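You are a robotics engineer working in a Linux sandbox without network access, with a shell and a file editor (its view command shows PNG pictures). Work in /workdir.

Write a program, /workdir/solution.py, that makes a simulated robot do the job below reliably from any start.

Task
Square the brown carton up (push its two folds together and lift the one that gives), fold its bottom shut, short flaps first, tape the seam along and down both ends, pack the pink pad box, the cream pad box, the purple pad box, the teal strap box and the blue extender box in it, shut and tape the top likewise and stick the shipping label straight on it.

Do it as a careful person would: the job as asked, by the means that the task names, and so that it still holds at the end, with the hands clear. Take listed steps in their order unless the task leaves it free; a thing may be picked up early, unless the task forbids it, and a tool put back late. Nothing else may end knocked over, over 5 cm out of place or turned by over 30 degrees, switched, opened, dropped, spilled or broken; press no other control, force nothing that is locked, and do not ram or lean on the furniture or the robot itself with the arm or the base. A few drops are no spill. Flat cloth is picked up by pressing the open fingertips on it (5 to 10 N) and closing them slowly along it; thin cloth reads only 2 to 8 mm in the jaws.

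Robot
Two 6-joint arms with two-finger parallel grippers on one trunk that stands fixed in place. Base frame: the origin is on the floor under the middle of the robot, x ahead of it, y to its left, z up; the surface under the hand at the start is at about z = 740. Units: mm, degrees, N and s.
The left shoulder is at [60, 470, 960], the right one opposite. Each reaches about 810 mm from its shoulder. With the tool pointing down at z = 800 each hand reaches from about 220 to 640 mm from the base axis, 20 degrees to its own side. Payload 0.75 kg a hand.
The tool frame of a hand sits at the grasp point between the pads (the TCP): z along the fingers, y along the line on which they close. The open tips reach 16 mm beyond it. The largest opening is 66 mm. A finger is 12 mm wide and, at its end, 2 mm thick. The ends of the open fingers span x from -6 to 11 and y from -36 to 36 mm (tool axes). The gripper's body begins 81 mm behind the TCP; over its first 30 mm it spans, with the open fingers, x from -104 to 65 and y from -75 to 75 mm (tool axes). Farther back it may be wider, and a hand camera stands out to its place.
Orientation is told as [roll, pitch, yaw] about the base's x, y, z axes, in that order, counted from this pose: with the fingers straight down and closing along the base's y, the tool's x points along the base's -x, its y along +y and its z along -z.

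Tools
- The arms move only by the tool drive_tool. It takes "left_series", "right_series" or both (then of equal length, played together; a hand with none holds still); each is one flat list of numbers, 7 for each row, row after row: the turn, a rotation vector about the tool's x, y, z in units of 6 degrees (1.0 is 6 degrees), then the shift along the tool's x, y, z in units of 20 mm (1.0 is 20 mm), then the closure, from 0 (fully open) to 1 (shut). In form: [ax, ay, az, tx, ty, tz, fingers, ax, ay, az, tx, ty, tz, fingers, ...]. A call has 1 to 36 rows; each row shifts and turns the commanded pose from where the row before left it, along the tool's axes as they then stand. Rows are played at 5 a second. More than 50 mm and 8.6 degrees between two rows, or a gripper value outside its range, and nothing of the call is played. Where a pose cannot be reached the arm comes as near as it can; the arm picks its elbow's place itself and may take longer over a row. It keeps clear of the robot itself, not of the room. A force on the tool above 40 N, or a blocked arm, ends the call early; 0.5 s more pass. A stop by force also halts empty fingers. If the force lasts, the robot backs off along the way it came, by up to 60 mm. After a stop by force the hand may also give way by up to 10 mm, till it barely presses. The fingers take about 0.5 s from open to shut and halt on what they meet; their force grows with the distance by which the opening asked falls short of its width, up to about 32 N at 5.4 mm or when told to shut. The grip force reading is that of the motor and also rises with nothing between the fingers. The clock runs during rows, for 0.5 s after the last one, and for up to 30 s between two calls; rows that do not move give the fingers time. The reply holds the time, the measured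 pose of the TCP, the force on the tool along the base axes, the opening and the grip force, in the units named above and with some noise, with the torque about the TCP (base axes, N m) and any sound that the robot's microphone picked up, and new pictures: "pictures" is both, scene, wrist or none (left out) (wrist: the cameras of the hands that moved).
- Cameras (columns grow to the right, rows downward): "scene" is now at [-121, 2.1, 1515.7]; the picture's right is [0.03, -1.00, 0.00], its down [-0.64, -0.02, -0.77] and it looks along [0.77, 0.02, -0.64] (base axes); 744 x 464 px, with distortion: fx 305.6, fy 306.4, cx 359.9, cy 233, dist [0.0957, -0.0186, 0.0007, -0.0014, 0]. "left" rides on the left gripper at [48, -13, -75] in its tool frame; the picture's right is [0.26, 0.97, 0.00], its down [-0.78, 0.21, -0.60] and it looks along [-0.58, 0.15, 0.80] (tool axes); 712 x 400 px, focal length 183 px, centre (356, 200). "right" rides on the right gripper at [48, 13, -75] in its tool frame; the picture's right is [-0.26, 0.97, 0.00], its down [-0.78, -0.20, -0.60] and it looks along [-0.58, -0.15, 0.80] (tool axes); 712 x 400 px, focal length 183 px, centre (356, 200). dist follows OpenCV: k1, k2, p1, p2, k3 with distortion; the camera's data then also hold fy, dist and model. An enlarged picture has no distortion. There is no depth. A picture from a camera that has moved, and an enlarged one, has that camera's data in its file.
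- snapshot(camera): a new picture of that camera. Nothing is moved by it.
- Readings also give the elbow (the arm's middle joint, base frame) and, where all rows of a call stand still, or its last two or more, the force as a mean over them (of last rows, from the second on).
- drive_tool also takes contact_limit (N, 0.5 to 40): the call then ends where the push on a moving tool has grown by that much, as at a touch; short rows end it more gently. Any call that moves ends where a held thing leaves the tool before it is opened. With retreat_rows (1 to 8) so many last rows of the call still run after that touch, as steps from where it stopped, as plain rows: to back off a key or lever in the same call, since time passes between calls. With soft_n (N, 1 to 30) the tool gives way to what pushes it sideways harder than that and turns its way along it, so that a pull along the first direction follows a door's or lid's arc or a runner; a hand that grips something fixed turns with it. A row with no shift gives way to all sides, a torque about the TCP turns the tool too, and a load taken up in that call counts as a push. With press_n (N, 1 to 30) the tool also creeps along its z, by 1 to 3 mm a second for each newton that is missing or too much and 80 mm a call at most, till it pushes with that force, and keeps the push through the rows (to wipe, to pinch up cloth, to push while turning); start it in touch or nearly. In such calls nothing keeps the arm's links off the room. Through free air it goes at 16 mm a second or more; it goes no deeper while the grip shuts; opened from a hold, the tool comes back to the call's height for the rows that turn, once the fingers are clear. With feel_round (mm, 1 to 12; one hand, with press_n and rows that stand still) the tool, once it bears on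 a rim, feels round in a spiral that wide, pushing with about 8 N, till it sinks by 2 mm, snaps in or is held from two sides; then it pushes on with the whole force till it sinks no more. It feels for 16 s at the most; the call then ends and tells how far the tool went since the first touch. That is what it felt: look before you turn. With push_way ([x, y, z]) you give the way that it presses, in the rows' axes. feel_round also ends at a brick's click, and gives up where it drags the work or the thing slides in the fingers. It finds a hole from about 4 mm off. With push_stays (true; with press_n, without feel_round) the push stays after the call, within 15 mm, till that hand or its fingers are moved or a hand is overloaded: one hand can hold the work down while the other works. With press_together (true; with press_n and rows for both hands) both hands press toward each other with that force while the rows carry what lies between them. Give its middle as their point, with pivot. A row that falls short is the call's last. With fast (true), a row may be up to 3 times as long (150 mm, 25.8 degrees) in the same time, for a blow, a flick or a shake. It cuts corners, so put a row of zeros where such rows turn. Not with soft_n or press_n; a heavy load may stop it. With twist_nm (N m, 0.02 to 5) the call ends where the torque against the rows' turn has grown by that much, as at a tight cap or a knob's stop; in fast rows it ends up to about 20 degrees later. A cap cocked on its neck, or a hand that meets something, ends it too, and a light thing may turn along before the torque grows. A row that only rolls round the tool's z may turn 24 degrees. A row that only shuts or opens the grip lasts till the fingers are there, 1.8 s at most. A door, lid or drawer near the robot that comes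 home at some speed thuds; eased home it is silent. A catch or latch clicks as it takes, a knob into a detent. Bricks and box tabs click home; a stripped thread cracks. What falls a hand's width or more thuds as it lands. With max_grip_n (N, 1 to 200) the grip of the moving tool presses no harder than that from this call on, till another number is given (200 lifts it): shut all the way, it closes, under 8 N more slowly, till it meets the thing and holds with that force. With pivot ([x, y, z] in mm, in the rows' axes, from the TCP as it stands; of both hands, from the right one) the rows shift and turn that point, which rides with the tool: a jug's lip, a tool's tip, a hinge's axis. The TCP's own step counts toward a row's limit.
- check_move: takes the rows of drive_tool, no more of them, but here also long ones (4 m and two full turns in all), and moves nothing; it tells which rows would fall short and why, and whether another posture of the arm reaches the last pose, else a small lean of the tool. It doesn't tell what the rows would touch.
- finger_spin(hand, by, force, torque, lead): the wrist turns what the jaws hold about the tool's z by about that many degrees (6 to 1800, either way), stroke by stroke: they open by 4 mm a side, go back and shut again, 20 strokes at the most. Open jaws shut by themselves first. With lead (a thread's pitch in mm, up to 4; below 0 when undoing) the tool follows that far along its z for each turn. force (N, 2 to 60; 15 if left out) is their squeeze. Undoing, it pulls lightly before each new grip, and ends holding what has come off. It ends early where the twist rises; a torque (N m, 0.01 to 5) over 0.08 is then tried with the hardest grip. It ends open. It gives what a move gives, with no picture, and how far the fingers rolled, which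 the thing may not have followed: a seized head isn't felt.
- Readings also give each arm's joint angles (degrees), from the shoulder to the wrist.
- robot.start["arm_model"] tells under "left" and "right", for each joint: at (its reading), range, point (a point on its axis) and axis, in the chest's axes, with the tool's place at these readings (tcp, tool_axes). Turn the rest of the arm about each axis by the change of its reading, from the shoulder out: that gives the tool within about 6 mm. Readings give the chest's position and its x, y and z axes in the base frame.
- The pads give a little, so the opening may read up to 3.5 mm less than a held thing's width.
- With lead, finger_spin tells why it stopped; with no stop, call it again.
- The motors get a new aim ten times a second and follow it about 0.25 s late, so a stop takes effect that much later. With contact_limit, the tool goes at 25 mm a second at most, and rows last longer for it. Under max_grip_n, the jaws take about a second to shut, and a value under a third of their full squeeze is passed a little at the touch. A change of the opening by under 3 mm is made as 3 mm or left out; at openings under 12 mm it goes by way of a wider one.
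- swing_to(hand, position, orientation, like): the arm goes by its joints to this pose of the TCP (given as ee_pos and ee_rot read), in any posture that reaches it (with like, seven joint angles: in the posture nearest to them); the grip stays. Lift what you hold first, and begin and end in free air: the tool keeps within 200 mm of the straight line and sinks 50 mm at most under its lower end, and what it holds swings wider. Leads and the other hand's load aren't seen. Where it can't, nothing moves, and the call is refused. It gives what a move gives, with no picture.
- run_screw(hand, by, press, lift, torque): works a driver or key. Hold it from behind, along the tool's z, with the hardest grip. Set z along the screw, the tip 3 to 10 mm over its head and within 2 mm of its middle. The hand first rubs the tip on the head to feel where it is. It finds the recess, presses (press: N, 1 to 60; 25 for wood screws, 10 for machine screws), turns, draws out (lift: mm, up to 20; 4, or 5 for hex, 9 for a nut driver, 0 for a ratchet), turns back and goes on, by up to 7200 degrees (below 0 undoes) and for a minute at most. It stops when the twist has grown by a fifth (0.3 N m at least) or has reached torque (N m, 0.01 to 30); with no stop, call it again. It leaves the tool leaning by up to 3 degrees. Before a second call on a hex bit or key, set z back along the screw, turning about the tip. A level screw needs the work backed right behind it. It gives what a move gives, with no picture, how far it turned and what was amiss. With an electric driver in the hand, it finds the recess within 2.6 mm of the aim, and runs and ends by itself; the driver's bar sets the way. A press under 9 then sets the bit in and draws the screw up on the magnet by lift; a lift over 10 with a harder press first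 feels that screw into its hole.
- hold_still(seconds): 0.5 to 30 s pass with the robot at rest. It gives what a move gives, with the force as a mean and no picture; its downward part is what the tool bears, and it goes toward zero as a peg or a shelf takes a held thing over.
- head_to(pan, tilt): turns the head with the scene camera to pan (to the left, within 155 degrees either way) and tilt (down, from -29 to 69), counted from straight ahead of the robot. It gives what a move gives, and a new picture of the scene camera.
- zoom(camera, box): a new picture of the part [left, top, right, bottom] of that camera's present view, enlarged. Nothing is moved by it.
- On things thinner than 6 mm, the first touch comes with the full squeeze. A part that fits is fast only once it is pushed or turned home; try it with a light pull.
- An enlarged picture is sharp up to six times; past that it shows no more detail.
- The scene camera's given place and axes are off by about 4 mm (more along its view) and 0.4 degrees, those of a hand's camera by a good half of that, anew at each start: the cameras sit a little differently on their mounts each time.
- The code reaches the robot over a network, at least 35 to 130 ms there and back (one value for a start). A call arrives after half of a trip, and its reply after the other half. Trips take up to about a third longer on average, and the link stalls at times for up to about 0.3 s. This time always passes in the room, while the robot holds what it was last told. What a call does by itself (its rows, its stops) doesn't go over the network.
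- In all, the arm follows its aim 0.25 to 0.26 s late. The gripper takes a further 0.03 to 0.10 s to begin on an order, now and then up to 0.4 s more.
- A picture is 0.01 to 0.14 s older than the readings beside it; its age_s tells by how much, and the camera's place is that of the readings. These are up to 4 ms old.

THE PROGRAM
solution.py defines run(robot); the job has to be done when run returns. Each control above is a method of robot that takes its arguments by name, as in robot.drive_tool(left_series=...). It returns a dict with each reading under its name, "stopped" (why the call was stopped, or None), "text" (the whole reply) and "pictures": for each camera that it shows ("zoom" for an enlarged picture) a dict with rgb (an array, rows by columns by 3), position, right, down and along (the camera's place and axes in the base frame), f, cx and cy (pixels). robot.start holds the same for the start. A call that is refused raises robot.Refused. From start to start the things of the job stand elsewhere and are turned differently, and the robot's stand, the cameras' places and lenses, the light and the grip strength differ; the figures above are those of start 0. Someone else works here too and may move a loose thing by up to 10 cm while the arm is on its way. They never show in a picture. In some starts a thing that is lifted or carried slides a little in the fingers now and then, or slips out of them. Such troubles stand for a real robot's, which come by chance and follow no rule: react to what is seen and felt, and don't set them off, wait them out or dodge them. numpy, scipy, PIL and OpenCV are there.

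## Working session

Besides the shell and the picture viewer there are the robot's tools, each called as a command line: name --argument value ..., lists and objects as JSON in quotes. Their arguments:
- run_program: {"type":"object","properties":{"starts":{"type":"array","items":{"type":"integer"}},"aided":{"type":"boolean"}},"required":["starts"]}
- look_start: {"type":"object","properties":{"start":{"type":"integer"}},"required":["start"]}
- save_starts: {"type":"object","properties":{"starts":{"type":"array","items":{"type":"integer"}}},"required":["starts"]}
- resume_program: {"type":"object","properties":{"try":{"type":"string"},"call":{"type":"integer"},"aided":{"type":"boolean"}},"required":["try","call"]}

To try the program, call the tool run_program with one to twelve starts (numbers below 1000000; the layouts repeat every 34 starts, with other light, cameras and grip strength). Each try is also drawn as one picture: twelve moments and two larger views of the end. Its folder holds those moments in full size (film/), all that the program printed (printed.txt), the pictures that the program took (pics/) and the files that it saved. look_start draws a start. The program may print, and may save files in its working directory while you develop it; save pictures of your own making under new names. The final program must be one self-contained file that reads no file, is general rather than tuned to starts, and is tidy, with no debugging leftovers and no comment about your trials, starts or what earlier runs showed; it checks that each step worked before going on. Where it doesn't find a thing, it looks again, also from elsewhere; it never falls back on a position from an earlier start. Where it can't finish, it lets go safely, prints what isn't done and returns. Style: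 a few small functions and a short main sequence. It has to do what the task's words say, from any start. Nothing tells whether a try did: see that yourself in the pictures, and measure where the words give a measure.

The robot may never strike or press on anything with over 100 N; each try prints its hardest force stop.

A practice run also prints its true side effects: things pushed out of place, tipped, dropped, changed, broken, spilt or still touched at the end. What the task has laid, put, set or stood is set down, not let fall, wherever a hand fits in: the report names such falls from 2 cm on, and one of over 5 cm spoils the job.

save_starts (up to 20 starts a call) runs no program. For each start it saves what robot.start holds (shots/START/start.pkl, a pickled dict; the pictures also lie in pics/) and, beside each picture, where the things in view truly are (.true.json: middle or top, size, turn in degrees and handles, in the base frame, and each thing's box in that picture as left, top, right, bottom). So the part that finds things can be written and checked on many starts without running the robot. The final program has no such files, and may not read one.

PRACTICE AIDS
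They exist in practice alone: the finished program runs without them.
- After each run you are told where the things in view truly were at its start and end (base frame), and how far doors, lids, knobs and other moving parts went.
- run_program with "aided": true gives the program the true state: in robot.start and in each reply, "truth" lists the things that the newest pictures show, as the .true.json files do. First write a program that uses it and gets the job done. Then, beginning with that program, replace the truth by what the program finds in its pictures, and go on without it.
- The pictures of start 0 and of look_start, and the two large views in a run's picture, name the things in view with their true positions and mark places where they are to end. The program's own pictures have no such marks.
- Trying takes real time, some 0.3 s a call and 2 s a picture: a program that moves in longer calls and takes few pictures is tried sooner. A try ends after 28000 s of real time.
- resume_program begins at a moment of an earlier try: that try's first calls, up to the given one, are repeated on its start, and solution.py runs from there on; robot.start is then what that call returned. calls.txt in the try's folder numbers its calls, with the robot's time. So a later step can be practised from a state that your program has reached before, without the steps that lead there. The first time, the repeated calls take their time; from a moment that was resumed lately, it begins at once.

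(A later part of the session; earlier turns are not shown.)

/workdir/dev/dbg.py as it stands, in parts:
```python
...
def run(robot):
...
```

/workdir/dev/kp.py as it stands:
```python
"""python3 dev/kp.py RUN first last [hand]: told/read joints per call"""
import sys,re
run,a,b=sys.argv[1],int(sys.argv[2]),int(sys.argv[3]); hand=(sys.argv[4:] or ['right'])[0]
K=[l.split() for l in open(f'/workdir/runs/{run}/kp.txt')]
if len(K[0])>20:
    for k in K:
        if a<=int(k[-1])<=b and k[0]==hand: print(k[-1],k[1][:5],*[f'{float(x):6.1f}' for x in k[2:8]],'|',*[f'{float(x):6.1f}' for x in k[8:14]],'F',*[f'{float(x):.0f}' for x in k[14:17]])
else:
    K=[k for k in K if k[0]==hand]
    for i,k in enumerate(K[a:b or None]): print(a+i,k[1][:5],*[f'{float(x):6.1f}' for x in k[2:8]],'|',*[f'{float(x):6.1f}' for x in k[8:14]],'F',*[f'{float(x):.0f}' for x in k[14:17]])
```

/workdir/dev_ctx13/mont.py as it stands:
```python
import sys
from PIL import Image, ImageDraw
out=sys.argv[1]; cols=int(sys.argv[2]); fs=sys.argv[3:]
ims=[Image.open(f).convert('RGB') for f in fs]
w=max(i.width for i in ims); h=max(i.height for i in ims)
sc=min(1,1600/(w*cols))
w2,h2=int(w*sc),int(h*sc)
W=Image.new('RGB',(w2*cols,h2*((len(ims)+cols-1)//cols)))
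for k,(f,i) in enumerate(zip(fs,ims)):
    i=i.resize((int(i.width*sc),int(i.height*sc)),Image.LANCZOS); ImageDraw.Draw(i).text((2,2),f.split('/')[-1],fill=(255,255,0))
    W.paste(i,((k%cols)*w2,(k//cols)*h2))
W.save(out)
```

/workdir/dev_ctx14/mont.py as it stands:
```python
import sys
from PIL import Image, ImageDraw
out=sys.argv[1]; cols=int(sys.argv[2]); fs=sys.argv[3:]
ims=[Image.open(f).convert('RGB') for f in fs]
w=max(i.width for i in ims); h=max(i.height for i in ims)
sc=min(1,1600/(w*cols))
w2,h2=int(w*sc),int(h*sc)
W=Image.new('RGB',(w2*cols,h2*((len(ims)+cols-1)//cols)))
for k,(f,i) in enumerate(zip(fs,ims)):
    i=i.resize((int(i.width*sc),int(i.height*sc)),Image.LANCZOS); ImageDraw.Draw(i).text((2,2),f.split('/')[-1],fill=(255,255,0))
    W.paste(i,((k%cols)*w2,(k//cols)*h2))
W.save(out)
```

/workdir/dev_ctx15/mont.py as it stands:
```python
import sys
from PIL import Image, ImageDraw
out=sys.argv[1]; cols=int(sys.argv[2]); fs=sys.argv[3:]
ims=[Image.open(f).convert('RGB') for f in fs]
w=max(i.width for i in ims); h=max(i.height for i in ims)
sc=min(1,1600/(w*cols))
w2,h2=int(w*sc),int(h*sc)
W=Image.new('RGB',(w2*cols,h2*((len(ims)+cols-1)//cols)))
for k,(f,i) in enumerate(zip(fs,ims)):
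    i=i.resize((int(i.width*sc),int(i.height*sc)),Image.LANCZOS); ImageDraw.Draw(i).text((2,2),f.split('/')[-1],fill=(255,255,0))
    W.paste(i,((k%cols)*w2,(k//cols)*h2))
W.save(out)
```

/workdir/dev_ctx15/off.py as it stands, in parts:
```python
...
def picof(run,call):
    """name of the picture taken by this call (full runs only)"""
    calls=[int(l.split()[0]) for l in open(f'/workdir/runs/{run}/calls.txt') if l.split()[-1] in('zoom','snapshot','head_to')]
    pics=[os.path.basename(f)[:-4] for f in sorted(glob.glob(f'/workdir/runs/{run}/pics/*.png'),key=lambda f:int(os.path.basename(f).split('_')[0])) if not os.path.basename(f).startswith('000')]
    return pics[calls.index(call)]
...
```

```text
truly, parts that move: brown carton left bottom flap turns from 90 (shut) to 0 (open) degrees: 0 at the start, 0 to 103.5 on the way, 89.7 at the end; brown carton front bottom flap turns from 90 (shut) to 0 (open) degrees: 0 at the start, 0 to 90.3 on the way, 90 at the end; brown carton left wall turns from 90 (shut) to 0 (open) degrees: 2 at the start, 2 to 135 on the way, 92 at the end; brown carton back bottom flap turns from 90 (shut) to 0 (open) degrees: 0 at the start, 0 to 90.3 on the way, 90 at the end; brown carton back wall turns from 90 (shut) to 0 (open) degrees: 178 at the start, 45 to 178 on the way, 88 at the end; brown carton left top flap turns from 90 (shut) to 0 (open) degrees: 0 at the start, -1.8 to 95.8 on the way, 89.9 at the end; brown carton front top flap turns from 90 (shut) to 0 (open) degrees: 0 at the start, -1.3 to 90.3 on the way, 90.1 at the end; brown carton right bottom flap turns from 90 (shut) to 0 (open) degrees: -0 at the start, -0 to 100.6 on the way, 89.7 at the end
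pack: the teal box is not in the hand
pack: the blue box is not in the hand

start 98: the program ran to its end; ended at 1341 s after 935 calls; force stops 0; side effects: none; picture: runs/105_start98/film.png
truly, at the start (base frame, mm): pink pad box middle [515.0, 283.0, 767.0], turned 5.0 degrees; brown carton inside top [365.0, -84.0, 828.0], turned -95.0 degrees; cream pad box middle [370.0, 277.0, 767.0], turned 0.0 degrees; purple pad box middle [564.0, 199.0, 767.0], turned 3.0 degrees; teal strap box middle [441.0, 194.0, 764.0], turned 6.0 degrees; blue extender box middle [329.0, 189.0, 764.0], turned -1.0 degrees; shipping label middle [714.0, -300.0, 815.0], turned -65.0 degrees; brown carton front bottom flap middle [316.0, -80.0, 742.0], turned to 0.0 degrees (shut 90.0, open 0.0); brown carton left bottom flap middle [322.0, -46.0, 749.0], turned to 0.0 degrees (shut 90.0, open 0.0); brown carton back bottom flap middle [301.0, -249.0, 752.0], turned to 0.0 degrees (shut 90.0, open 0.0); brown carton left wall middle [412.0, -53.0, 749.0], turned to 2.0 degrees (shut 90.0, open 0.0); brown carton back wall middle [394.0, -258.0, 752.0], turned to 178.0 degrees (shut 90.0, open 0.0); brown carton front top flap middle [503.0, -96.0, 742.0], turned to 0.0 degrees (shut 90.0, open 0.0); brown carton left top flap middle [502.0, -61.0, 749.0], turned to 0.0 degrees (shut 90.0, open 0.0); goods board middle [447.0, 237.0, 744.0], turned -87.0 degrees; brown carton back top flap middle [488.0, -266.0, 752.0], turned to 0.0 degrees (shut 90.0, open 0.0)
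truly, at the end (base frame, mm): brown carton middle [483.0, -183.0, 792.0], turned -75.0 degrees; shipping label middle [353.0, -210.0, 845.0], turned 14.0 degrees; brown carton back top flap middle [355.0, -211.0, 843.0], turned to 90.0 degrees (shut 90.0, open 0.0); brown carton right top flap middle [420.0, -278.0, 839.0], turned to 89.9 degrees (shut 90.0, open 0.0); brown carton back wall middle [313.0, -222.0, 792.0], turned to 88.0 degrees (shut 90.0, open 0.0); brown carton right wall middle [429.0, -320.0, 792.0], turned to 92.0 degrees (shut 90.0, open 0.0); brown carton front top flap middle [441.0, -194.0, 843.0], turned to 90.1 degrees (shut 90.0, open 0.0); brown carton left top flap middle [376.0, -127.0, 839.0], turned to 89.9 degrees (shut 90.0, open 0.0); red tape gun middle [438.0, -478.0, 769.0], turned 6.0 degrees
truly, parts that move: brown carton front bottom flap turns from 90 (shut) to 0 (open) degrees: 0 at the start, 0 to 90.3 on the way, 90 at the end; brown carton left bottom flap turns from 90 (shut) to 0 (open) degrees: 0 at the start, 0 to 100.3 on the way, 89.7 at the end; brown carton back bottom flap turns from 90 (shut) to 0 (open) degrees: 0 at the start, 0 to 90.3 on the way, 90 at the end; brown carton left wall turns from 90 (shut) to 0 (open) degrees: 2 at the start, 2 to 135 on the way, 92 at the end; brown carton back wall turns from 90 (shut) to 0 (open) degrees: 178 at the start, 45 to 178 on the way, 88 at the end; brown carton front top flap turns from 90 (shut) to 0 (open) degrees: 0 at the start, -0.3 to 90.3 on the way, 90.1 at the end; brown carton left top flap turns from 90 (shut) to 0 (open) degrees: 0 at the start, -0.2 to 95.8 on the way, 89.9 at the end; brown carton back top flap turns from 90 (shut) to 0 (open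) degrees: 0 at the start, -0.9 to 90.3 on the way, 90 at the end
pack: the cream box is not in the hand
pack: the teal box is not in the hand
pack: the blue box is not in the hand

start 99: the program ran to its end; ended at 1623 s after 1116 calls; force stops 1, the hardest at 40 N; side effects: none; picture: runs/105_start99/film.png
truly, at the start (base frame, mm): brown carton middle [423.0, -13.0, 742.0], turned -83.0 degrees; pink pad box middle [515.0, 273.0, 767.0], turned 2.0 degrees; brown carton inside top [379.0, -19.0, 828.0], turned -83.0 degrees; cream pad box middle [370.0, 273.0, 767.0], turned -3.0 degrees; purple pad box middle [560.0, 187.0, 767.0], turned 0.0 degrees; teal strap box middle [437.0, 187.0, 764.0], turned 3.0 degrees; blue extender box middle [325.0, 187.0, 764.0], turned -4.0 degrees; shipping label middle [695.0, -305.0, 815.0], turned -86.0 degrees; brown carton back bottom flap middle [351.0, -193.0, 752.0], turned to 0.0 degrees (shut 90.0, open 0.0); brown carton front bottom flap middle [330.0, -25.0, 742.0], turned to 0.0 degrees (shut 90.0, open 0.0); brown carton left bottom flap middle [330.0, 11.0, 749.0], turned to 0.0 degrees (shut 90.0, open 0.0); brown carton back wall middle [444.0, -182.0, 752.0], turned to 178.0 degrees (shut 90.0, open 0.0); brown carton left wall middle [419.0, 22.0, 749.0], turned to 2.0 degrees (shut 90.0, open 0.0); goods board middle [445.0, 230.0, 744.0], turned -90.0 degrees; brown carton back top flap middle [538.0, -170.0, 752.0], turned to 0.0 degrees (shut 90.0, open 0.0); brown carton front top flap middle [517.0, -2.0, 742.0], turned to 0.0 degrees (shut 90.0, open 0.0)
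truly, at the end (base frame, mm): brown carton middle [473.0, -138.0, 792.0], turned -67.0 degrees; shipping label middle [353.0, -184.0, 845.0], turned 23.0 degrees; brown carton back top flap middle [350.0, -183.0, 843.0], turned to 89.9 degrees (shut 90.0, open 0.0); brown carton right top flap middle [424.0, -241.0, 839.0], turned to 89.8 degrees (shut 90.0, open 0.0); brown carton back wall middle [311.0, -200.0, 792.0], turned to 88.0 degrees (shut 90.0, open 0.0); brown carton right wall middle [439.0, -281.0, 792.0], turned to 92.0 degrees (shut 90.0, open 0.0); brown carton front top flap middle [433.0, -155.0, 843.0], turned to 90.1 degrees (shut 90.0, open 0.0); brown carton left top flap middle [360.0, -97.0, 839.0], turned to 89.8 degrees (shut 90.0, open 0.0); red tape gun middle [463.0, -382.0, 769.0], turned -3.0 degrees
truly, parts that move: brown carton back bottom flap turns from 90 (shut) to 0 (open) degrees: 0 at the start, 0 to 90.3 on the way, 90 at the end; brown carton front bottom flap turns from 90 (shut) to 0 (open) degrees: 0 at the start, 0 to 90.3 on the way, 90 at the end; brown carton left bottom flap turns from 90 (shut) to 0 (open) degrees: 0 at the start, 0 to 95 on the way, 89.7 at the end; brown carton back wall turns from 90 (shut) to 0 (open) degrees: 178 at the start, 45 to 178 on the way, 88 at the end; brown carton left wall turns from 90 (shut) to 0 (open) degrees: 2 at the start, 2 to 135 on the way, 92 at the end; brown carton back top flap turns from 90 (shut) to 0 (open) degrees: 0 at the start, -0.3 to 90.3 on the way, 89.9 at the end; brown carton front top flap turns from 90 (shut) to 0 (open) degrees: 0 at the start, 0 to 90.3 on the way, 90.1 at the end; brown carton left top flap turns from 90 (shut) to 0 (open) degrees: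 0 at the start, -0.1 to 95.9 on the way, 89.8 at the end
close: the tape does not stick all along
pack: a finger has landed on the pink box
pack: the teal box is not in the hand
pack: the blue box is not in the hand

start 100: the program ran to its end; ended at 1317 s after 917 calls; force stops 0; side effects: none; picture: runs/105_start100/film.png
truly, at the start (base frame, mm): pink pad box middle [515.0, 173.0, 767.0], turned 2.0 degrees; brown carton inside top [392.0, -140.0, 828.0], turned -114.0 degrees; cream pad box middle [370.0, 173.0, 767.0], turned -3.0 degrees; purple pad box middle [560.0, 87.0, 767.0], turned 0.0 degrees; teal strap box middle [437.0, 87.0, 764.0], turned 3.0 degrees; blue extender box middle [325.0, 87.0, 764.0], turned -4.0 degrees; shipping label middle [698.0, -383.0, 815.0], turned -75.0 degrees; brown carton left bottom flap middle [365.0, -90.0, 749.0], turned to 0.0 degrees (shut 90.0, open 0.0); brown carton front bottom flap middle [347.0, -120.0, 742.0], turned to 0.0 degrees (shut 90.0, open 0.0); brown carton left wall middle [447.0, -127.0, 749.0], turned to 2.0 degrees (shut 90.0, open 0.0); brown carton back bottom flap middle [277.0, -275.0, 752.0], turned to 0.0 degrees (shut 90.0, open 0.0); brown carton back wall middle [362.0, -313.0, 752.0], turned to 178.0 degrees (shut 90.0, open 0.0); brown carton left top flap middle [529.0, -164.0, 749.0], turned to 0.0 degrees (shut 90.0, open 0.0); brown carton front top flap middle [518.0, -197.0, 742.0], turned to 0.0 degrees (shut 90.0, open 0.0); brown carton back top flap middle [448.0, -352.0, 752.0], turned to 0.0 degrees (shut 90.0, open 0.0); goods board middle [445.0, 130.0, 744.0], turned -90.0 degrees
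truly, at the end (base frame, mm): brown carton middle [472.0, -196.0, 792.0], turned -75.0 degrees; shipping label middle [349.0, -227.0, 845.0], turned 14.0 degrees; brown carton back top flap middle [345.0, -223.0, 843.0], turned to 90.0 degrees (shut 90.0, open 0.0); brown carton right top flap middle [409.0, -291.0, 839.0], turned to 89.8 degrees (shut 90.0, open 0.0); brown carton back wall middle [303.0, -234.0, 792.0], turned to 88.1 degrees (shut 90.0, open 0.0); brown carton right wall middle [418.0, -333.0, 792.0], turned to 91.9 degrees (shut 90.0, open 0.0); brown carton front top flap middle [430.0, -207.0, 843.0], turned to 90.1 degrees (shut 90.0, open 0.0); brown carton left top flap middle [366.0, -139.0, 839.0], turned to 89.8 degrees (shut 90.0, open 0.0); red tape gun middle [445.0, -557.0, 769.0], turned 7.0 degrees
truly, parts that move: brown carton left bottom flap turns from 90 (shut) to 0 (open) degrees: 0 at the start, 0 to 96.2 on the way, 89.7 at the end; brown carton front bottom flap turns from 90 (shut) to 0 (open) degrees: 0 at the start, -0.1 to 90.3 on the way, 90 at the end; brown carton left wall turns from 90 (shut) to 0 (open) degrees: 2 at the start, 2 to 135 on the way, 91.9 at the end; brown carton back bottom flap turns from 90 (shut) to 0 (open) degrees: 0 at the start, -0.2 to 90.3 on the way, 90 at the end; brown carton back wall turns from 90 (shut) to 0 (open) degrees: 178 at the start, 45 to 178 on the way, 88.1 at the end; brown carton left top flap turns from 90 (shut) to 0 (open) degrees: 0 at the start, -2 to 94.7 on the way, 89.8 at the end; brown carton front top flap turns from 90 (shut) to 0 (open) degrees: 0 at the start, -0.5 to 90.3 on the way, 90.1 at the end; brown carton back top flap turns from 90 (shut)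 to 0 (open) degrees: 0 at the start, -1.7 to 90.3 on the way, 90 at the end
pack: a move was cut short: stopped in row 4 (left hand): the held thing left the tool; the commanded pose is now the measured one
pack: a move was cut short: stopped in row 1 (left hand): the held thing left the tool; the commanded pose is now the measured one

start 101: the program ran to its end; ended at 1451 s after 996 calls; force stops 0; side effects: none; picture: runs/105_start101/film.png
truly, at the start (base frame, mm): pink pad box middle [466.0, 74.0, 767.0], turned -166.0 degrees; brown carton inside top [425.0, -115.0, 828.0], turned -90.0 degrees; cream pad box middle [608.0, 104.0, 767.0], turned -171.0 degrees; purple pad box middle [405.0, 149.0, 767.0], turned -168.0 degrees; teal strap box middle [525.0, 175.0, 764.0], turned -165.0 degrees; blue extender box middle [635.0, 198.0, 764.0], turned -172.0 degrees; shipping label middle [704.0, -325.0, 815.0], turned -90.0 degrees; brown carton left bottom flap middle [380.0, -80.0, 749.0], turned to 0.0 degrees (shut 90.0, open 0.0); brown carton front bottom flap middle [376.0, -115.0, 742.0], turned to 0.0 degrees (shut 90.0, open 0.0); brown carton left wall middle [470.0, -80.0, 749.0], turned to 2.0 degrees (shut 90.0, open 0.0); brown carton back bottom flap middle [376.0, -285.0, 752.0], turned to 0.0 degrees (shut 90.0, open 0.0); brown carton back wall middle [470.0, -285.0, 752.0], turned to 178.0 degrees (shut 90.0, open 0.0); brown carton left top flap middle [560.0, -80.0, 749.0], turned to 0.0 degrees (shut 90.0, open 0.0); brown carton front top flap middle [564.0, -115.0, 742.0], turned to 0.0 degrees (shut 90.0, open 0.0)
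truly, at the end (base frame, mm): brown carton middle [479.0, -185.0, 792.0], turned -74.0 degrees; shipping label middle [352.0, -216.0, 845.0], turned 15.0 degrees; brown carton back top flap middle [352.0, -215.0, 843.0], turned to 90.0 degrees (shut 90.0, open 0.0); brown carton right top flap middle [418.0, -282.0, 839.0], turned to 89.9 degrees (shut 90.0, open 0.0); brown carton back wall middle [310.0, -227.0, 792.0], turned to 88.0 degrees (shut 90.0, open 0.0); brown carton right wall middle [428.0, -323.0, 792.0], turned to 92.0 degrees (shut 90.0, open 0.0); brown carton front top flap middle [438.0, -197.0, 843.0], turned to 90.2 degrees (shut 90.0, open 0.0); brown carton left top flap middle [372.0, -131.0, 839.0], turned to 89.9 degrees (shut 90.0, open 0.0)
truly, parts that move: brown carton left bottom flap turns from 90 (shut) to 0 (open) degrees: 0 at the start, 0 to 105.6 on the way, 89.8 at the end; brown carton front bottom flap turns from 90 (shut) to 0 (open) degrees: 0 at the start, 0 to 90.3 on the way, 90 at the end; brown carton left wall turns from 90 (shut) to 0 (open) degrees: 2 at the start, 2 to 135 on the way, 92 at the end; brown carton back bottom flap turns from 90 (shut) to 0 (open) degrees: 0 at the start, 0 to 90.3 on the way, 90 at the end; brown carton back wall turns from 90 (shut) to 0 (open) degrees: 178 at the start, 45 to 178 on the way, 88 at the end; brown carton left top flap turns from 90 (shut) to 0 (open) degrees: 0 at the start, -1.4 to 99.2 on the way, 89.9 at the end; brown carton front top flap turns from 90 (shut) to 0 (open) degrees: 0 at the start, -0.1 to 90.3 on the way, 90.2 at the end; brown carton right bottom flap turns from 90 (shut) to 0 (open) degrees: -0 at the start, -0 to 101.7 on the way, 89.7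 at the end
square_up: the carton has not opened
pack: the pink box is not in the hand
pack: the teal box is not in the hand
pack: the blue box is not in the hand

start 102: the program ran to its end; ended at 778 s after 580 calls; force stops 0; side effects: none; picture: runs/105_start102/film.png
truly, at the start (base frame, mm): brown carton middle [421.0, -50.0, 742.0], turned -111.0 degrees; pink pad box middle [533.0, 261.0, 767.0], turned -9.0 degrees; brown carton inside top [379.0, -34.0, 828.0], turned -111.0 degrees; cream pad box middle [391.0, 290.0, 767.0], turned -14.0 degrees; purple pad box middle [560.0, 168.0, 767.0], turned -11.0 degrees; teal strap box middle [440.0, 192.0, 764.0], turned -8.0 degrees; blue extender box middle [330.0, 214.0, 764.0], turned -15.0 degrees; shipping label middle [717.0, -228.0, 815.0], turned -115.0 degrees; brown carton back bottom flap middle [273.0, -176.0, 752.0], turned to 0.0 degrees (shut 90.0, open 0.0); brown carton back wall middle [360.0, -209.0, 752.0], turned to 178.0 degrees (shut 90.0, open 0.0); brown carton front bottom flap middle [333.0, -17.0, 742.0], turned to 0.0 degrees (shut 90.0, open 0.0); brown carton left bottom flap middle [349.0, 15.0, 749.0], turned to 0.0 degrees (shut 90.0, open 0.0); brown carton left wall middle [433.0, -17.0, 749.0], turned to 2.0 degrees (shut 90.0, open 0.0); goods board middle [456.0, 233.0, 744.0], turned -101.0 degrees; brown carton back top flap middle [448.0, -242.0, 752.0], turned to 0.0 degrees (shut 90.0, open 0.0); brown carton front top flap middle [508.0, -84.0, 742.0], turned to 0.0 degrees (shut 90.0, open 0.0)
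truly, at the end (base frame, mm): brown carton middle [488.0, -166.0, 792.0], turned -71.0 degrees; pink pad box middle [433.0, -247.0, 766.0], turned 19.0 degrees; cream pad box middle [391.0, 290.0, 767.0], turned -14.0 degrees; purple pad box middle [560.0, 168.0, 767.0], turned -11.0 degrees; teal strap box middle [440.0, 192.0, 764.0], turned -8.0 degrees; blue extender box middle [330.0, 214.0, 764.0], turned -15.0 degrees; shipping label middle [717.0, -228.0, 815.0], turned -115.0 degrees; brown carton back top flap middle [323.0, -216.0, 886.0], turned to 1.2 degrees (shut 90.0, open 0.0); brown carton right top flap middle [444.0, -307.0, 882.0], turned to 0.0 degrees (shut 90.0, open 0.0); brown carton back wall middle [322.0, -216.0, 792.0], turned to 87.9 degrees (shut 90.0, open 0.0); brown carton right wall middle [444.0, -307.0, 792.0], turned to 92.1 degrees (shut 90.0, open 0.0); brown carton left top flap middle [365.0, -76.0, 882.0], turned to 0.0 degrees (shut 90.0, open 0.0); brown carton front top flap middle [489.0, -166.0, 886.0], turned to -0.9 degrees (shut 90.0, open 0.0); brown carton right bottom flap middle [432.0, -265.0, 745.0], turned to 89.8 degrees (shut 90.0, open 0.0)
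truly, parts that move: brown carton back bottom flap turns from 90 (shut) to 0 (open) degrees: 0 at the start, 0 to 90.3 on the way, 90 at the end; brown carton back wall turns from 90 (shut) to 0 (open) degrees: 178 at the start, 45 to 178 on the way, 87.9 at the end; brown carton front bottom flap turns from 90 (shut) to 0 (open) degrees: 0 at the start, 0 to 90.3 on the way, 90.1 at the end; brown carton left bottom flap turns from 90 (shut) to 0 (open) degrees: 0 at the start, 0 to 96.9 on the way, 89.8 at the end; brown carton left wall turns from 90 (shut) to 0 (open) degrees: 2 at the start, 2 to 135 on the way, 92.1 at the end; brown carton back top flap turns from 90 (shut) to 0 (open) degrees: 0 at the start, -0.3 to 2.4 on the way, 1.2 at the end; brown carton front top flap turns from 90 (shut) to 0 (open) degrees: 0 at the start, -0.9 to 3.5 on the way, -0.9 at the end; brown carton left top flap turns from 90 (shut) to 0 (open) degrees: 0 at the start, 0 to 0 on the way, 0 at the end
pack: the pink has been moved
pack: the pink has been moved
pack: the pink has been moved
pack: the cream has been moved
pack: the cream has been moved
pack: the cream has been moved
pack: the cream has been moved
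pack: the cream has been moved
EXC Failed('pack did not work')

start 103: the program ran to its end; ended at 1304 s after 909 calls; force stops 0; side effects: none; picture: runs/105_start103/film.png
truly, at the start (base frame, mm): brown carton middle [406.0, 25.0, 742.0], turned -87.0 degrees; pink pad box middle [510.0, 335.0, 767.0], turned 0.0 degrees; brown carton inside top [361.0, 23.0, 828.0], turned -87.0 degrees; cream pad box middle [365.0, 339.0, 767.0], turned -5.0 degrees; purple pad box middle [553.0, 247.0, 767.0], turned -2.0 degrees; teal strap box middle [430.0, 251.0, 764.0], turned 1.0 degrees; blue extender box middle [318.0, 254.0, 764.0], turned -6.0 degrees; shipping label middle [678.0, -259.0, 815.0], turned -103.0 degrees; goods board middle [439.0, 294.0, 744.0], turned -92.0 degrees; brown carton left bottom flap middle [314.0, 55.0, 749.0], turned to 0.0 degrees (shut 90.0, open 0.0); brown carton front bottom flap middle [312.0, 20.0, 742.0], turned to 0.0 degrees (shut 90.0, open 0.0); brown carton back bottom flap middle [322.0, -150.0, 752.0], turned to 0.0 degrees (shut 90.0, open 0.0); brown carton left wall middle [404.0, 60.0, 749.0], turned to 2.0 degrees (shut 90.0, open 0.0); brown carton back wall middle [415.0, -144.0, 752.0], turned to 178.0 degrees (shut 90.0, open 0.0); pink sleep shorts middle [639.0, 510.0, 772.0], its own corners (two of the hem, then the upper outer ends) [[679.0, 559.0, 741.0], [569.0, 539.0, 741.0], [552.0, 562.0, 765.0], [682.0, 602.0, 745.0]], the middle of its top edge [554.0, 519.0, 785.0], 19% lying open; brown carton left top flap middle [493.0, 66.0, 749.0], turned to 0.0 degrees (shut 90.0, open 0.0)
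truly, at the end (base frame, mm): brown carton middle [471.0, -141.0, 792.0], turned -70.0 degrees; shipping label middle [347.0, -180.0, 845.0], turned 20.0 degrees; brown carton back top flap middle [346.0, -180.0, 843.0], turned to 90.0 degrees (shut 90.0, open 0.0); brown carton right top flap middle [417.0, -241.0, 839.0], turned to 89.9 degrees (shut 90.0, open 0.0); brown carton back wall middle [306.0, -195.0, 792.0], turned to 88.0 degrees (shut 90.0, open 0.0); brown carton right wall middle [430.0, -282.0, 792.0], turned to 92.0 degrees (shut 90.0, open 0.0); red tape gun middle [437.0, -371.0, 769.0], turned 3.0 degrees; brown carton front top flap middle [430.0, -155.0, 843.0], turned to 90.2 degrees (shut 90.0, open 0.0); brown carton left top flap middle [360.0, -94.0, 839.0], turned to 89.9 degrees (shut 90.0, open 0.0); goods board middle [439.0, 294.0, 744.0], turned -92.0 degrees
truly, parts that move: brown carton left bottom flap turns from 90 (shut) to 0 (open) degrees: 0 at the start, 0 to 95.2 on the way, 89.7 at the end; brown carton front bottom flap turns from 90 (shut) to 0 (open) degrees: 0 at the start, 0 to 90.3 on the way, 90 at the end; brown carton back bottom flap turns from 90 (shut) to 0 (open) degrees: 0 at the start, 0 to 90.3 on the way, 90 at the end; brown carton left wall turns from 90 (shut) to 0 (open) degrees: 2 at the start, 2 to 135 on the way, 92 at the end; brown carton back wall turns from 90 (shut) to 0 (open) degrees: 178 at the start, 45 to 178 on the way, 88 at the end; brown carton left top flap turns from 90 (shut) to 0 (open) degrees: 0 at the start, -0.9 to 93.7 on the way, 89.9 at the end; brown carton front top flap turns from 90 (shut) to 0 (open) degrees: 0 at the start, 0 to 90.3 on the way, 90.2 at the end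; brown carton right bottom flap turns from 90 (shut) to 0 (open) degrees: -0 at the start, -0 to 99.2 on the way, 89.7 at the end
pack: the cream has been moved
pack: the teal box is not in the hand
```

```bash
cd /workdir; grep -n " ! \|FAILED\|at gun\|locate tape gun" runs/105_start92/log.txt | head -6 | cut -c1-250; c=$(grep -m1 FAILED runs/105_start92/log.txt | sed 's/^\[\([0-9]*\)\].*/\1/'); python3 dev/kp.py 105_start92 $((c-10)) $c;  grep -n " ! \|FAILED\|at gun\|locate tape gun" runs/105_start96/log.txt | head -6 | cut -c1-250; c=$(grep -m1 FAILED runs/105_start96/log.txt | sed 's/^\[\([0-9]*\)\].*/\1/'); python3 dev/kp.py 105_start96 $((c-10)) $c
```

```text
13:[45]   locate tape gun scene [ 449.8 -373.6    5.5] score 0.83 match 0.95
89:[198]   locate tape gun scene [ 450.9 -379.4    5.3] score 0.75 match 0.85
90:[201]   locate tape gun right [ 447.5 -378.7    5.4] score 0.78 match 1.00
92:[202]   ! drive_tool ["right hand out of reach, approached as far as the arm can: row 10 (row 10: the arm can't take that pose from this posture; short by 20.0 mm and 4.0 degrees)"]
93:[202] FAILED tape_seam a move was cut short: out of reach C [304.0, -190.0, 876.0] -71.0 tilt 90 back.b=90 back.wall=88 front.b=90 left.b=90 left.wall=92 right.wall=92
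96:[211]   locate tape gun scene [ 450.9 -379.3    5.3] score 0.75 match 0.84
192 swing   24.4   -7.5   86.1  -93.6  -26.1   60.8 |   24.4   -5.4   85.9  -94.1  -26.8   60.9 F 13 6 8
193 swing   23.8  -14.6   92.9  -70.7    5.5   47.2 |   23.9  -12.9   93.0  -74.7    5.0   51.2 F 13 7 4
194 swing   23.2  -21.6   99.7  -45.1   37.3   30.9 |   23.4  -20.1   99.6  -45.5   37.0   31.4 F 10 6 8
195 swing   22.6  -28.6  106.5  -20.4   69.2   15.7 |   22.7  -27.5  106.5  -20.4   68.6   15.9 F 8 6 6
196 swing   22.0  -35.5  113.3    4.2  101.3    0.4 |   22.2  -34.5  113.0    3.9  101.0    0.8 F 8 5 6
199 swing   16.8  -47.0  122.2   -3.8   70.2   10.7 |   17.1  -46.2  122.0   -4.0   71.0   11.1 F 8 -0 8
200 drive   16.8  -37.4  160.1  -13.3   24.7   23.7 |   16.6  -37.7  159.5  -12.0   25.4   22.0 F -1 1 8
202 drive    6.0    6.2  149.6  153.5    8.3 -145.7 |    9.2    2.3  147.9  -87.6    0.6   95.1 F -11 1 4
13:[47]   locate tape gun scene [ 474.1 -338.3    9.9] score 0.83 match 0.98
87:[195]   locate tape gun scene [ 475.7 -337.4   10.1] score 0.49 match 0.70
88:[198]   locate tape gun right [ 475.1 -337.    10.5] score 0.77 match 1.00
90:[200]   ! drive_tool ["right hand out of reach, approached as far as the arm can: row 1 (row 1: the arm can't take that pose from this posture; short by 7.0 mm and 5.0 degrees)"]
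91:[200] FAILED tape_seam a move was cut short: out of reach C [311.0, -191.0, 876.0] -71.0 tilt 90 back.b=90 back.wall=88 front.b=90 left.b=90 left.wall=92 right.wall=92
93:[203]   ! drive_tool ["right hand out of reach, approached as far as the arm can: row 4 (row 4: the arm can't take that pose from this posture; short by 6.0 mm and 1.0 degrees)"]
190 swing   25.0  -11.5   88.7  -76.8    4.8   48.9 |   25.0   -9.6   88.7  -77.3    4.5   49.3 F 13 7 3
191 swing   24.2  -19.4   96.8  -49.5   37.1   31.4 |   24.3  -17.7   96.8  -49.7   36.6   31.9 F 11 7 8
192 swing   23.5  -27.1  104.9  -24.2   69.6   16.1 |   23.6  -25.7  104.9  -24.7   69.3   16.6 F 11 5 6
193 swing   22.7  -34.8  113.0    1.0  102.3    0.8 |   22.6  -33.8  112.9    0.8  102.0    0.9 F 9 4 7
196 swing   20.7  -39.7  118.8   -6.3   67.3   10.0 |   20.9  -38.7  118.7   -6.2   67.7    9.8 F 8 5 9
197 drive   20.7  -27.1  154.4  -17.9   21.1   24.7 |   20.7  -27.1  154.2  -18.2   21.0   25.1 F 1 -0 7
199 drive   12.6   11.1  141.3  -36.7   -3.5   40.6 |   12.5   10.6  141.3  -41.2   -3.1   44.9 F 2 2 2
200 drive   19.8   12.7  143.1   37.0  -14.3  -32.7 |   12.5   10.7  141.4  -34.8   -3.6   38.2 F 1 2 4
```

```bash
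cd /workdir && n=$(grep -n -m1 FAILED runs/105_start94/log.txt | cut -d: -f1); sed -n "$((n-7)),$((n+6))p" runs/105_start94/log.txt | cut -c1-250; grep "tape gun" runs/105_start94/log.txt | tail -4 | cut -c1-200; c=$(grep -m1 FAILED runs/105_start94/log.txt | sed 's/^\[\([0-9]*\)\].*/\1/'); python3 dev/kp.py 105_start94 $((c-8)) $((c+3)); echo; grep "locate pink\|locate cream\|seen\|FAILED\|lifted" runs/105_start102/log.txt | tail -32 | head -24 | cut -c1-150
```

```text
[263]   roll [-124.  -24.   51.] w 22.1 l 48 t 8 ax [ -0. -14.] m [3. 1. 5.] true [-140.   -7.  -37.] mine [-129.   -1.  -31.] F 6
[264]   ! drive_tool ['heard: rip']
[264]   roll [-124.  -26.   51.] w 22.4 l 48 t 8 ax [ -0. -13.] m [4. 1. 5.] true [-142.   -7.  -41.] mine [-128.   -2.  -32.] F 20
[265]   roll [-120.  -34.   48.] w 22.4 l 44 t 8 ax [ -2. -14.] m [ 4. -1. 10.] true [-141.  -13.  -56.] mine [-126.   -0.  -46.] F 29
[266]   ! drive_tool ['heard: snap']
[266]   roll [-120.  -34.   42.] w 22.4 l 38 t 7 ax [ -2. -11.] m [ 5.  1. 10.] true [-143.  -15.  -53.] mine [-128.   -2.  -46.] F 26
[275]   ! drive_tool ['heard: thud', 'stopped in row 4 (right hand): the held thing left the tool; the commanded pose is now the measured one']
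[275] FAILED close a move was cut short: stopped in row 4 (right hand): the held thing left the tool; the commanded pose is now the measured one C [290.0, -226.0, 876.0] -79.0 tilt 90 back.b=90 back.wall=88 front.b=90 right.wall=92
[275]   where L p[ 220.3  400.7 1099.5] e[ 0.3  0.7 -0.5] er[ 0.2 -0.1  0.2] F[ 2.  1. -0.] w18.2 R p[ 405.9 -594.4  987.9] e[0. 0. 0.] er[0. 0. 0.] F[0. 1. 2.] w0.0
[288]   locate carton with its bottom open scene [ 378.5 -200.4  -78.2] score 0.67 match 0.41
[288]   locate carton with its bottom loose scene [ 377.1 -201.1  -77.3] score 0.87 match 0.69
[288]   locate carton with its bottom shut scene [ 378.3 -202.3  -77.4] score 0.92 match 0.88
[289]   locate carton with its bottom shut scene [ 378.4 -202.   -77.3] score 0.93 match 0.82
[290]   locate carton with its bottom shut scene [ 378.3 -202.   -77.3] score 0.93 match 0.83
[1278]   locate tape gun right [ 419.6 -590.4  -16.6] score 0.32 match 0.48
[1283]   locate tape gun right [ 419.2 -594.2  -20.5] score 0.56 match 0.81
[1286]   locate tape gun right [ 433.2 -565.7   -7.2] score 0.37 match 0.33
[1286] FAILED tape_seam the tape gun has been moved C [471.0, -178.0, 792.0] -76.0 tilt 90 back.t=90 back.wall=88 front.t=90 left.t=90 left.wall=92 right.t=90 right.wall=92
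267 drive   35.1  -25.6  101.6  -35.0   58.4 -155.4 |   35.1  -23.7  101.7  -34.4   59.0 -155.0 F 10 8 5
273 swing   -0.2  -21.2  107.5    0.3   57.6  -98.6 |    0.2  -19.2  107.6   -0.2   58.1  -99.3 F 13 1 2
274 swing  -33.3  -18.9  112.7   31.4   56.3  -44.1 |  -33.2  -16.8  112.9   30.7   56.8  -44.8 F 12 -7 0

[419]   locate pink scene [538.3 265.3  -9.1] score 0.95 match 1.00
[422]   locate pink left [535.1 263.7  -8.8] score 0.13 match 0.26
[422]   seen [538.3 265.3  -9.1] [535.1 263.7  -8.8] [533.0, 261.0, 767.0] yaw -9.0 tilt 0 [639.0, 510.0, 772.0] yaw None tilt None
[422] FAILED pack the pink has been moved C [488.0, -166.0, 792.0] -71.0 tilt 90 back.wall=88 left.wall=92 right.wall=92
[437]   locate pink scene [538.3 265.3  -9.1] score 0.95 match 1.00
[440]   locate pink left [535.2 263.2  -9.4] score 0.54 match 0.60
[440]   seen [538.3 265.3  -9.1] [535.2 263.2  -9.4] [533.0, 261.0, 767.0] yaw -9.0 tilt 0 [639.0, 510.0, 772.0] yaw None tilt None
[449]   lifted (20, 0) 50.5 [532.0, 260.0, 823.0] yaw -10.0 tilt 0 [639.0, 510.0, 772.0] yaw None tilt None
[463]   locate pink scene [301.   17.4  20. ] score 0.95 match 1.00
[467]   locate pink right [303.3  17.6  20.3] score 0.96 match 1.00
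[467]   seen [301.   17.4  20. ] [303.3  17.6  20.3] [301.0, 16.0, 759.0] yaw 20.0 tilt 0 OLD [639.0, 510.0, 772.0] yaw None tilt None
[476]   lifted (20, 0) 50.4 [302.0, 15.0, 817.0] yaw 20.0 tilt 0 OLD [639.0, 510.0, 772.0] yaw None tilt None
[492]   locate cream scene [394.7 293.5 -14. ] score 0.85 match 1.00
[495]   locate cream left [392.5 291.5 -14.1] score 0.12 match 0.55
[495]   seen [394.7 293.5 -14. ] [392.5 291.5 -14.1] [391.0, 290.0, 767.0] yaw -14.0 tilt 0
[495] FAILED pack the cream has been moved C [488.0, -166.0, 792.0] -71.0 tilt 90 back.wall=88 left.b=90 left.wall=92 right.wall=92
[510]   locate cream scene [394.7 293.5 -14. ] score 0.84 match 1.00
[513]   locate cream left [392.  291.6 -14.2] score 0.03 match 0.20
[513]   seen [394.7 293.5 -14. ] [392.  291.6 -14.2] [391.0, 290.0, 767.0] yaw -14.0 tilt 0
[513] FAILED pack the cream has been moved C [488.0, -166.0, 792.0] -71.0 tilt 90 back.wall=88 left.wall=92 right.wall=92
[528]   locate cream scene [394.7 293.5 -14.1] score 0.84 match 1.00
[531]   locate cream left [393.  293.9 -14.2] score 0.03 match 0.17
[531]   seen [394.7 293.5 -14.1] [393.  293.9 -14.2] [391.0, 290.0, 767.0] yaw -14.0 tilt 0
[531] FAILED pack the cream has been moved C [488.0, -166.0, 792.0] -71.0 tilt 90 back.wall=88 left.wall=92 right.wall=92
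```

```bash
cd /workdir && grep -h "lifted\|FAILED pack" runs/105_*/log.txt | grep -v "(20, 0)" | sed 's/ C[ (].*//; s/\[[0-9.]*, [0-9.-]*, /[/' | cut -c7-80 | awk '{printf "%s; ",$0} END{print ""}' | sed 's/  */ /g; s/FAILED pack//g' | cut -c1-3500
```

```text
 lifted (10, 22) 57.1 [826.0] yaw 2.0 tilt 0 [639.0, 360.0, 772.0] yaw No;  a move was cut short: stopped in row 4 (left hand): the held t; lifted (20, 12) 54.1 [767.0] yaw -3.0 tilt 0;  a move was cut short: stopped in row 1 (left hand): the held t; lifted (30, 0) 50.7 [825.0] yaw 0.0 tilt 0; lifted (20, 22) 48.6 [818.0] yaw 4.0 tilt 5; lifted (20, 22) 48.3 [818.0] yaw -4.0 tilt 6;  the pink box is not in the hand; lifted (30, 0) 50.5 [823.0] yaw -172.0 tilt 1 OLD [689.0, 410.0, 772.0] ; lifted (30, -12) 54.5 [825.0] yaw -174.0 tilt 0;  the teal box is not in the hand;  the blue box is not in the hand; lifted (30, 0) 43.9 [822.0] yaw -174.0 tilt 0;  the pink has been moved;  the pink has been moved;  the pink has been moved;  the cream has been moved;  the cream has been moved;  the cream has been moved;  the cream has been moved;  the cream has been moved; lifted (20, 22) 54.8 [819.0] yaw 0.0 tilt 6 [639.0, 510.0, 772.0] yaw No;  the cream has been moved; lifted (10, 0) 50.5 [825.0] yaw -5.0 tilt 0;  the teal box is not in the hand; lifted (20, 22) 47.0 [818.0] yaw -7.0 tilt 9; lifted (20, 22) 57.5 [823.0] yaw 3.0 tilt 0 [639.0, 460.0, 772.0] yaw No; lifted (20, 12) 53.8 [826.0] yaw -2.0 tilt 0; lifted (20, 22) 48.8 [818.0] yaw 4.0 tilt 5; lifted (20, 22) 48.1 [820.0] yaw -3.0 tilt 6;  the pink box is not in the hand; lifted (20, 12) 54.1 [825.0] yaw -3.0 tilt 0;  the teal box is not in the hand;  the blue box is not in the hand; lifted (20, -22) 57.3 [823.0] yaw -2.0 tilt 1 [689.0, 360.0, 772.0] yaw ; lifted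 (20, 12) 53.7 [822.0] yaw -8.0 tilt 0; lifted (40, -12) 54.3 [820.0] yaw -4.0 tilt 0; lifted (10, 22) 48.9 [818.0] yaw -2.0 tilt 4;  the blue box is not in the hand; lifted (20, 22) 54.0 [821.0] yaw 3.0 tilt 7 [639.0, 460.0, 772.0] yaw No; lifted (20, 12) 54.0 [827.0] yaw -2.0 tilt 0;  the teal box is not in the hand;  the blue box is not in the hand; lifted (20, 22) 57.4 [825.0] yaw 5.0 tilt 0 [639.0, 460.0, 772.0] yaw No;  the cream box is not in the hand;  the teal box is not in the hand;  the blue box is not in the hand; lifted (20, 22) 53.9 [822.0] yaw 2.0 tilt 7 [639.0, 460.0, 772.0] yaw No;  a finger has landed on the pink box; lifted (20, 12) 53.7 [825.0] yaw -3.0 tilt 0;  the teal box is not in the hand;  the blue box is not in the hand; 
```

```bash
cd /workdir && grep -h -A1 "FAILED pack.*not in the hand" runs/105_*/log.txt | grep where | sed 's/.*L p.*F\[[^]]*\] w\([0-9.]*\) R p.*w\([0-9.]*\)/\1,\2/' | tr '\n' ' '; python3 - <<'E'
exec(open('/workdir/dev/off.py').read())
f=lambda r,c:f'/workdir/runs/{r}/pics/{picof(r,c)}.png'
import subprocess
subprocess.run(['python3','dev/mont.py','view/a.png','2',f('105_start102',422),f('105_start102',495),f('105_start94',1283),f('105_start94',1278)])
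E
sed -n '/^def white/,/^def carton/p' dev/vision.py | head -5; sed -n 1,128p dev/vision.py
```

```text
58.1,43.9 51.5,61.4 51.5,54.1 51.2,61.5 58.1,43.9 51.8,61.4 51.5,54.1 51.3,53.7 51.3,60.4 51.3,54.0 0.0,60.5 51.4,61.2 51.1,53.9 51.1,61.3 51.3,53.8 

TINTS = {"grey": (0, 0), "card": (0.55, 0.06), "tape": (1.3, 0.15), "red": (1.1, -0.5), "board": (-0.13, 0.12),
         "pink": (0.18, -0.17), "rose": (0.05, -0.11), "cream": (0.13, 0.03), "purple": (-0.16, -0.24), "teal": (-0.47, 0.19), "blue": (-0.6, -0.04)}
KINDRED = {"card": ("tape",), "pink": ("rose",), "red": ("pink",), "tape": ("card", "red", "pink")}


class Target:
    """How a kind of thing stands out in a picture: where it is, where it may be hidden, and a signal for its edges."""

    def __init__(self, view, kind):
        self.view = view
        light, warm, green = tints(view.colour)
        names = np.array(list(TINTS))[np.argmin([(warm - w)**2 + 3 * (green - g)**2 for w, g in TINTS.values()], axis=0)]
        pale = np.isin(names, ("grey", "cream"))
        hidden = (light < 0.2) | np.isin(names, list(GOODS) if kind == "board" else [])
        if kind == "white":
            mask, signal, hidden = pale & (light > 0.7), view.colour[..., 2], hidden & False
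        elif kind == "black":
            mask, signal, hidden = hidden, -light, hidden & False
        else:
            mask = np.isin(names, [kind, *KINDRED.get(kind, ())])
            signal = np.mean(view.colour, -1) * (np.dstack([warm, green]) @ (unit(TINTS[kind] * vec(1, 3))))
            if kind == "cream":
                lit = (pale & (light > 0.85)).astype(np.float32)
                glare = pale & (light * cv2.blur(lit, (240, 240)) > 1.07 * cv2.blur(light * lit, (240, 240)))
                mask, signal = mask | glare, np.where(glare, 0.15, signal)
        self.layers = np.dstack([mask & ~hidden, hidden, signal]).astype(np.float32)


def search(target, solids, guess, radius, turns):
    """The place within radius of the guess, at one of these turns, whose outline best covers the thing. With a score up to 1."""
    view, level = target.view, TABLE + np.vstack(solids)[:, 2].mean()
    size = np.linalg.norm(np.vstack(solids), axis=1).max() * 1.3 + 30
    cell = max(2.5, size / 45, radius / 90)
    half, small = int((radius + size) / cell), int(size / cell)
    grid = np.stack(np.meshgrid(*[np.arange(-half, half + 1) * cell] * 2), -1)
    points = np.dstack([grid + guess[:2], np.full(grid.shape[:2], level)])
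    mask, hidden, _ = np.moveaxis(view.sample(target.layers, view.project(points).reshape(grid.shape)), -1, 0)
    seen = np.nan_to_num(2 * mask + hidden - 1)
    best = -1.0, guess
    for yaw in guess[2] + np.array(turns):
        cover = np.zeros((2 * small + 1,) * 2, np.float32)
        for solid in placed(solids, *guess[:2], yaw):
            shadow = view.eye[:2] + (solid - view.eye)[:, :2] * (level - view.eye[2]) / (solid[:, 2:] - view.eye[2])
            cv2.fillConvexPoly(cover, cv2.convexHull(np.round((shadow - guess[:2]) / cell + small).astype(np.int32)), 1)
        ring = cv2.dilate(cover, np.ones((7, 7), np.uint8)) - cover
        score = cv2.filter2D(seen, -1, cover / cover.sum() - ring / max(ring.sum(), 1)) / 2 - (np.linalg.norm(grid, axis=-1) > radius)
        at = np.unravel_index(score.argmax(), score.shape)
        if score[at] > best[0]:
            best = score[at], vec(*(guess[:2] + grid[at]), yaw)
    return best[1], best[0]


def outline(view, solids, spacing=7):
    """Points on the outline of some convex solids, as blends of two corners, with outward normals."""
    corners, first = np.vstack(solids), np.cumsum([0] + [len(s) for s in solids])
    pixels = np.clip(view.project(corners), -3000, 3000)
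    cover = np.zeros(view.rgb.shape[:2], np.uint8)
    rows = []
    for a, b in zip(first, first[1:]):
        hull = a + cv2.convexHull(pixels[a:b].astype(np.float32), returnPoints=False)[:, 0]
        cv2.fillConvexPoly(cover, np.round(pixels[hull] * 16).astype(np.int32), 1, shift=4)
        for i, j in zip(hull, np.roll(hull, -1)):
            side = pixels[j] - pixels[i]
            count = int(min(norm(side), 1500) / spacing)
            rows += [(i, j, (k + 0.5) / count, side[1] / norm(side), -side[0] / norm(side)) for k in range(count)]
    rows = np.reshape(rows, (-1, 5))
    blend = np.zeros((len(rows), len(corners)))
    blend[np.arange(len(rows)), rows[:, 0].astype(int)] = 1 - rows[:, 2]
    blend[np.arange(len(rows)), rows[:, 1].astype(int)] = rows[:, 2]
    if not len(rows):
        return blend, rows[:, 3:]
    beyond = view.project(blend @ corners)[:, None] + rows[:, None, 3:] * vec(2, 5)[:, None]
    free = view.sample(cover.astype(np.float32), beyond).max(1) < 0.5
    return blend[free], rows[free, 3:]


def find_edges(target, solids, reach):
    """Matches the solids' outline with the thing's edges in the picture, within reach pixels."""
    blend, normals = outline(target.view, solids)
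    if not len(blend):
        return blend, normals, normals, 0
    pixels = target.view.project(blend @ np.vstack(solids))
    steps = np.arange(-reach - 4, reach + 4.1, 0.5)
    mask, hidden, signal = np.moveaxis(target.view.sample(target.layers, pixels[:, None] + normals[:, None] * steps[:, None]), -1, 0)
    fall = np.nan_to_num(signal[:, 6:-10] - signal[:, 10:-6])
    plain = (mask[:, :-16] > 0.5) & (mask[:, 16:] < 0.5) & (hidden[:, 16:] < 0.5)
    score = np.where(plain, fall, 0) / (1 + (steps[8:-8] / reach) ** 2)
    best = score[:, 1:-1].argmax(1) + 1
    a, b, c = (fall[np.arange(len(best)), best + k] for k in (-1, 0, 1))
    offset = steps[8 + best] + 0.25 * np.clip((a - c) / np.minimum(a - 2 * b + c, -1e-6), -2, 2)
    good = score.max(1) > 0.02
    in_sight = good | (hidden[:, len(steps) // 2 + 8] < 0.5)
    return blend[good], normals[good], (pixels + normals * offset[:, None])[good], in_sight.sum()


def fit(targets, shape, start, spread, reaches=(25, 12, 6, 4), prepare=None, expected=None):
    """Adjusts the parameters of shape (a list of convex solids) till its outline lies on the edges seen.

    spread tells how far each may be from what is expected. Returns them, and the share of the
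    outline in sight that then matches, for each picture.
    """
    values, spread = np.array(start, float), np.array(spread, float)
    expected = values.copy() if expected is None else expected

    def misses(values):
        if prepare:
            prepare(values)
        corners = np.vstack(shape(values))
        return [((t.view.project(blend @ corners) - seen) * normals).sum(1) for t, (blend, normals, seen, _) in zip(targets, edges)]

    for reach in reaches:
        if prepare:
            prepare(values)
        edges = [find_edges(t, shape(values), reach) for t in targets]
        for _ in range(3):
            miss = np.concatenate(misses(values))
            slopes = np.column_stack([(np.concatenate(misses(values + d)) - miss) * 100 for d in np.diag(spread / 100)])
            scale = reach / 5
            weight = 0.3 / (scale**2 + miss**2)
            values += spread * np.linalg.solve((slopes.T * weight) @ slopes + np.eye(len(values)),
                                               -(slopes.T * weight) @ miss - (values - expected) / spread)
    return values, [(np.abs(m) < 2.5).sum() / max(e[3], 12) for m, e in zip(misses(values), edges)]


# ---------------------------------------------------------------- the things
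Traceback (most recent call last):
  File "<stdin>", line 4, in <module>
  File "<stdin>", line 2, in <lambda>
  File "<string>", line 51, in picof
ValueError: 1283 is not in list
```

View /workdir/view/a.png

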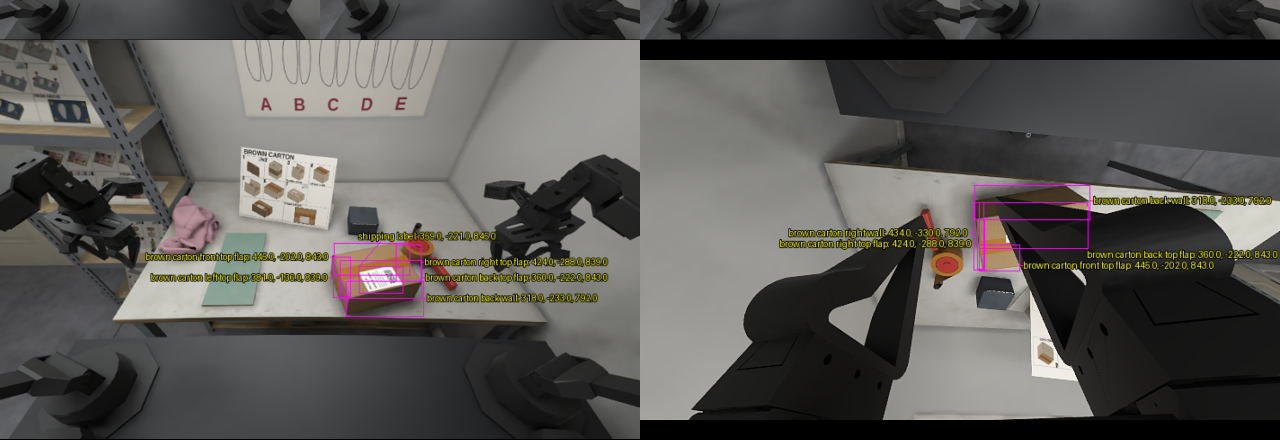

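```bash
cd /workdir && ls runs/105_start94/pics/*.png | sort -V | tail -8 | xargs -n1 basename | tr '\n' ' '; ls runs/105_start94/pics/*.png | wc -l; tail -3 runs/105_start94/calls.txt; python3 - <<'E'
exec(open('/workdir/dev/off.py').read())
f=lambda r,c:f'/workdir/runs/{r}/pics/{picof(r,c)}.png'
import subprocess
L=[l for l in open('/workdir/runs/105_start94/log.txt') if 'locate tape gun' in l]
print(*L[3:9],sep='')
c=lambda l:int(l[1:l.index(']')])
subprocess.run(['python3','dev/mont.py','view/a.png','2',f('105_start102',422),f('105_start102',495),f('105_start94',c(L[3])),f('105_start94',c([l for l in L[3:] if 'right' in l][0]))])
E
```

```text
1333_zoom.png 1334_zoom.png 1336_right.png 1340_right.png 1345_right.png 1346_scene.png 1353_scene.png 1367_scene.png 269
1306 1714.6 s swing_to
1307 1715.6 s swing_to
1308 1715.7 s snapshot
[778]   locate tape gun scene [ 417.9 -587.4  -17.2] score 0.56 match 0.29
[779]   locate tape gun scene [ 419.2 -588.7  -17.5] score 0.63 match 0.35
[784]   locate tape gun right [ 418.8 -592.8  -20. ] score 0.60 match 0.77
[787]   locate tape gun right [ 434.7 -565.3   -6.4] score 0.36 match 0.38
[796]   locate tape gun scene [ 422.4 -595.7  -20.9] score 0.62 match 0.39
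[797]   locate tape gun scene [ 419.3 -590.6  -18.3] score 0.63 match 0.45
Traceback (most recent call last):
  File "<stdin>", line 7, in <module>
  File "<stdin>", line 2, in <lambda>
  File "<string>", line 51, in picof
ValueError: 784 is not in list
```

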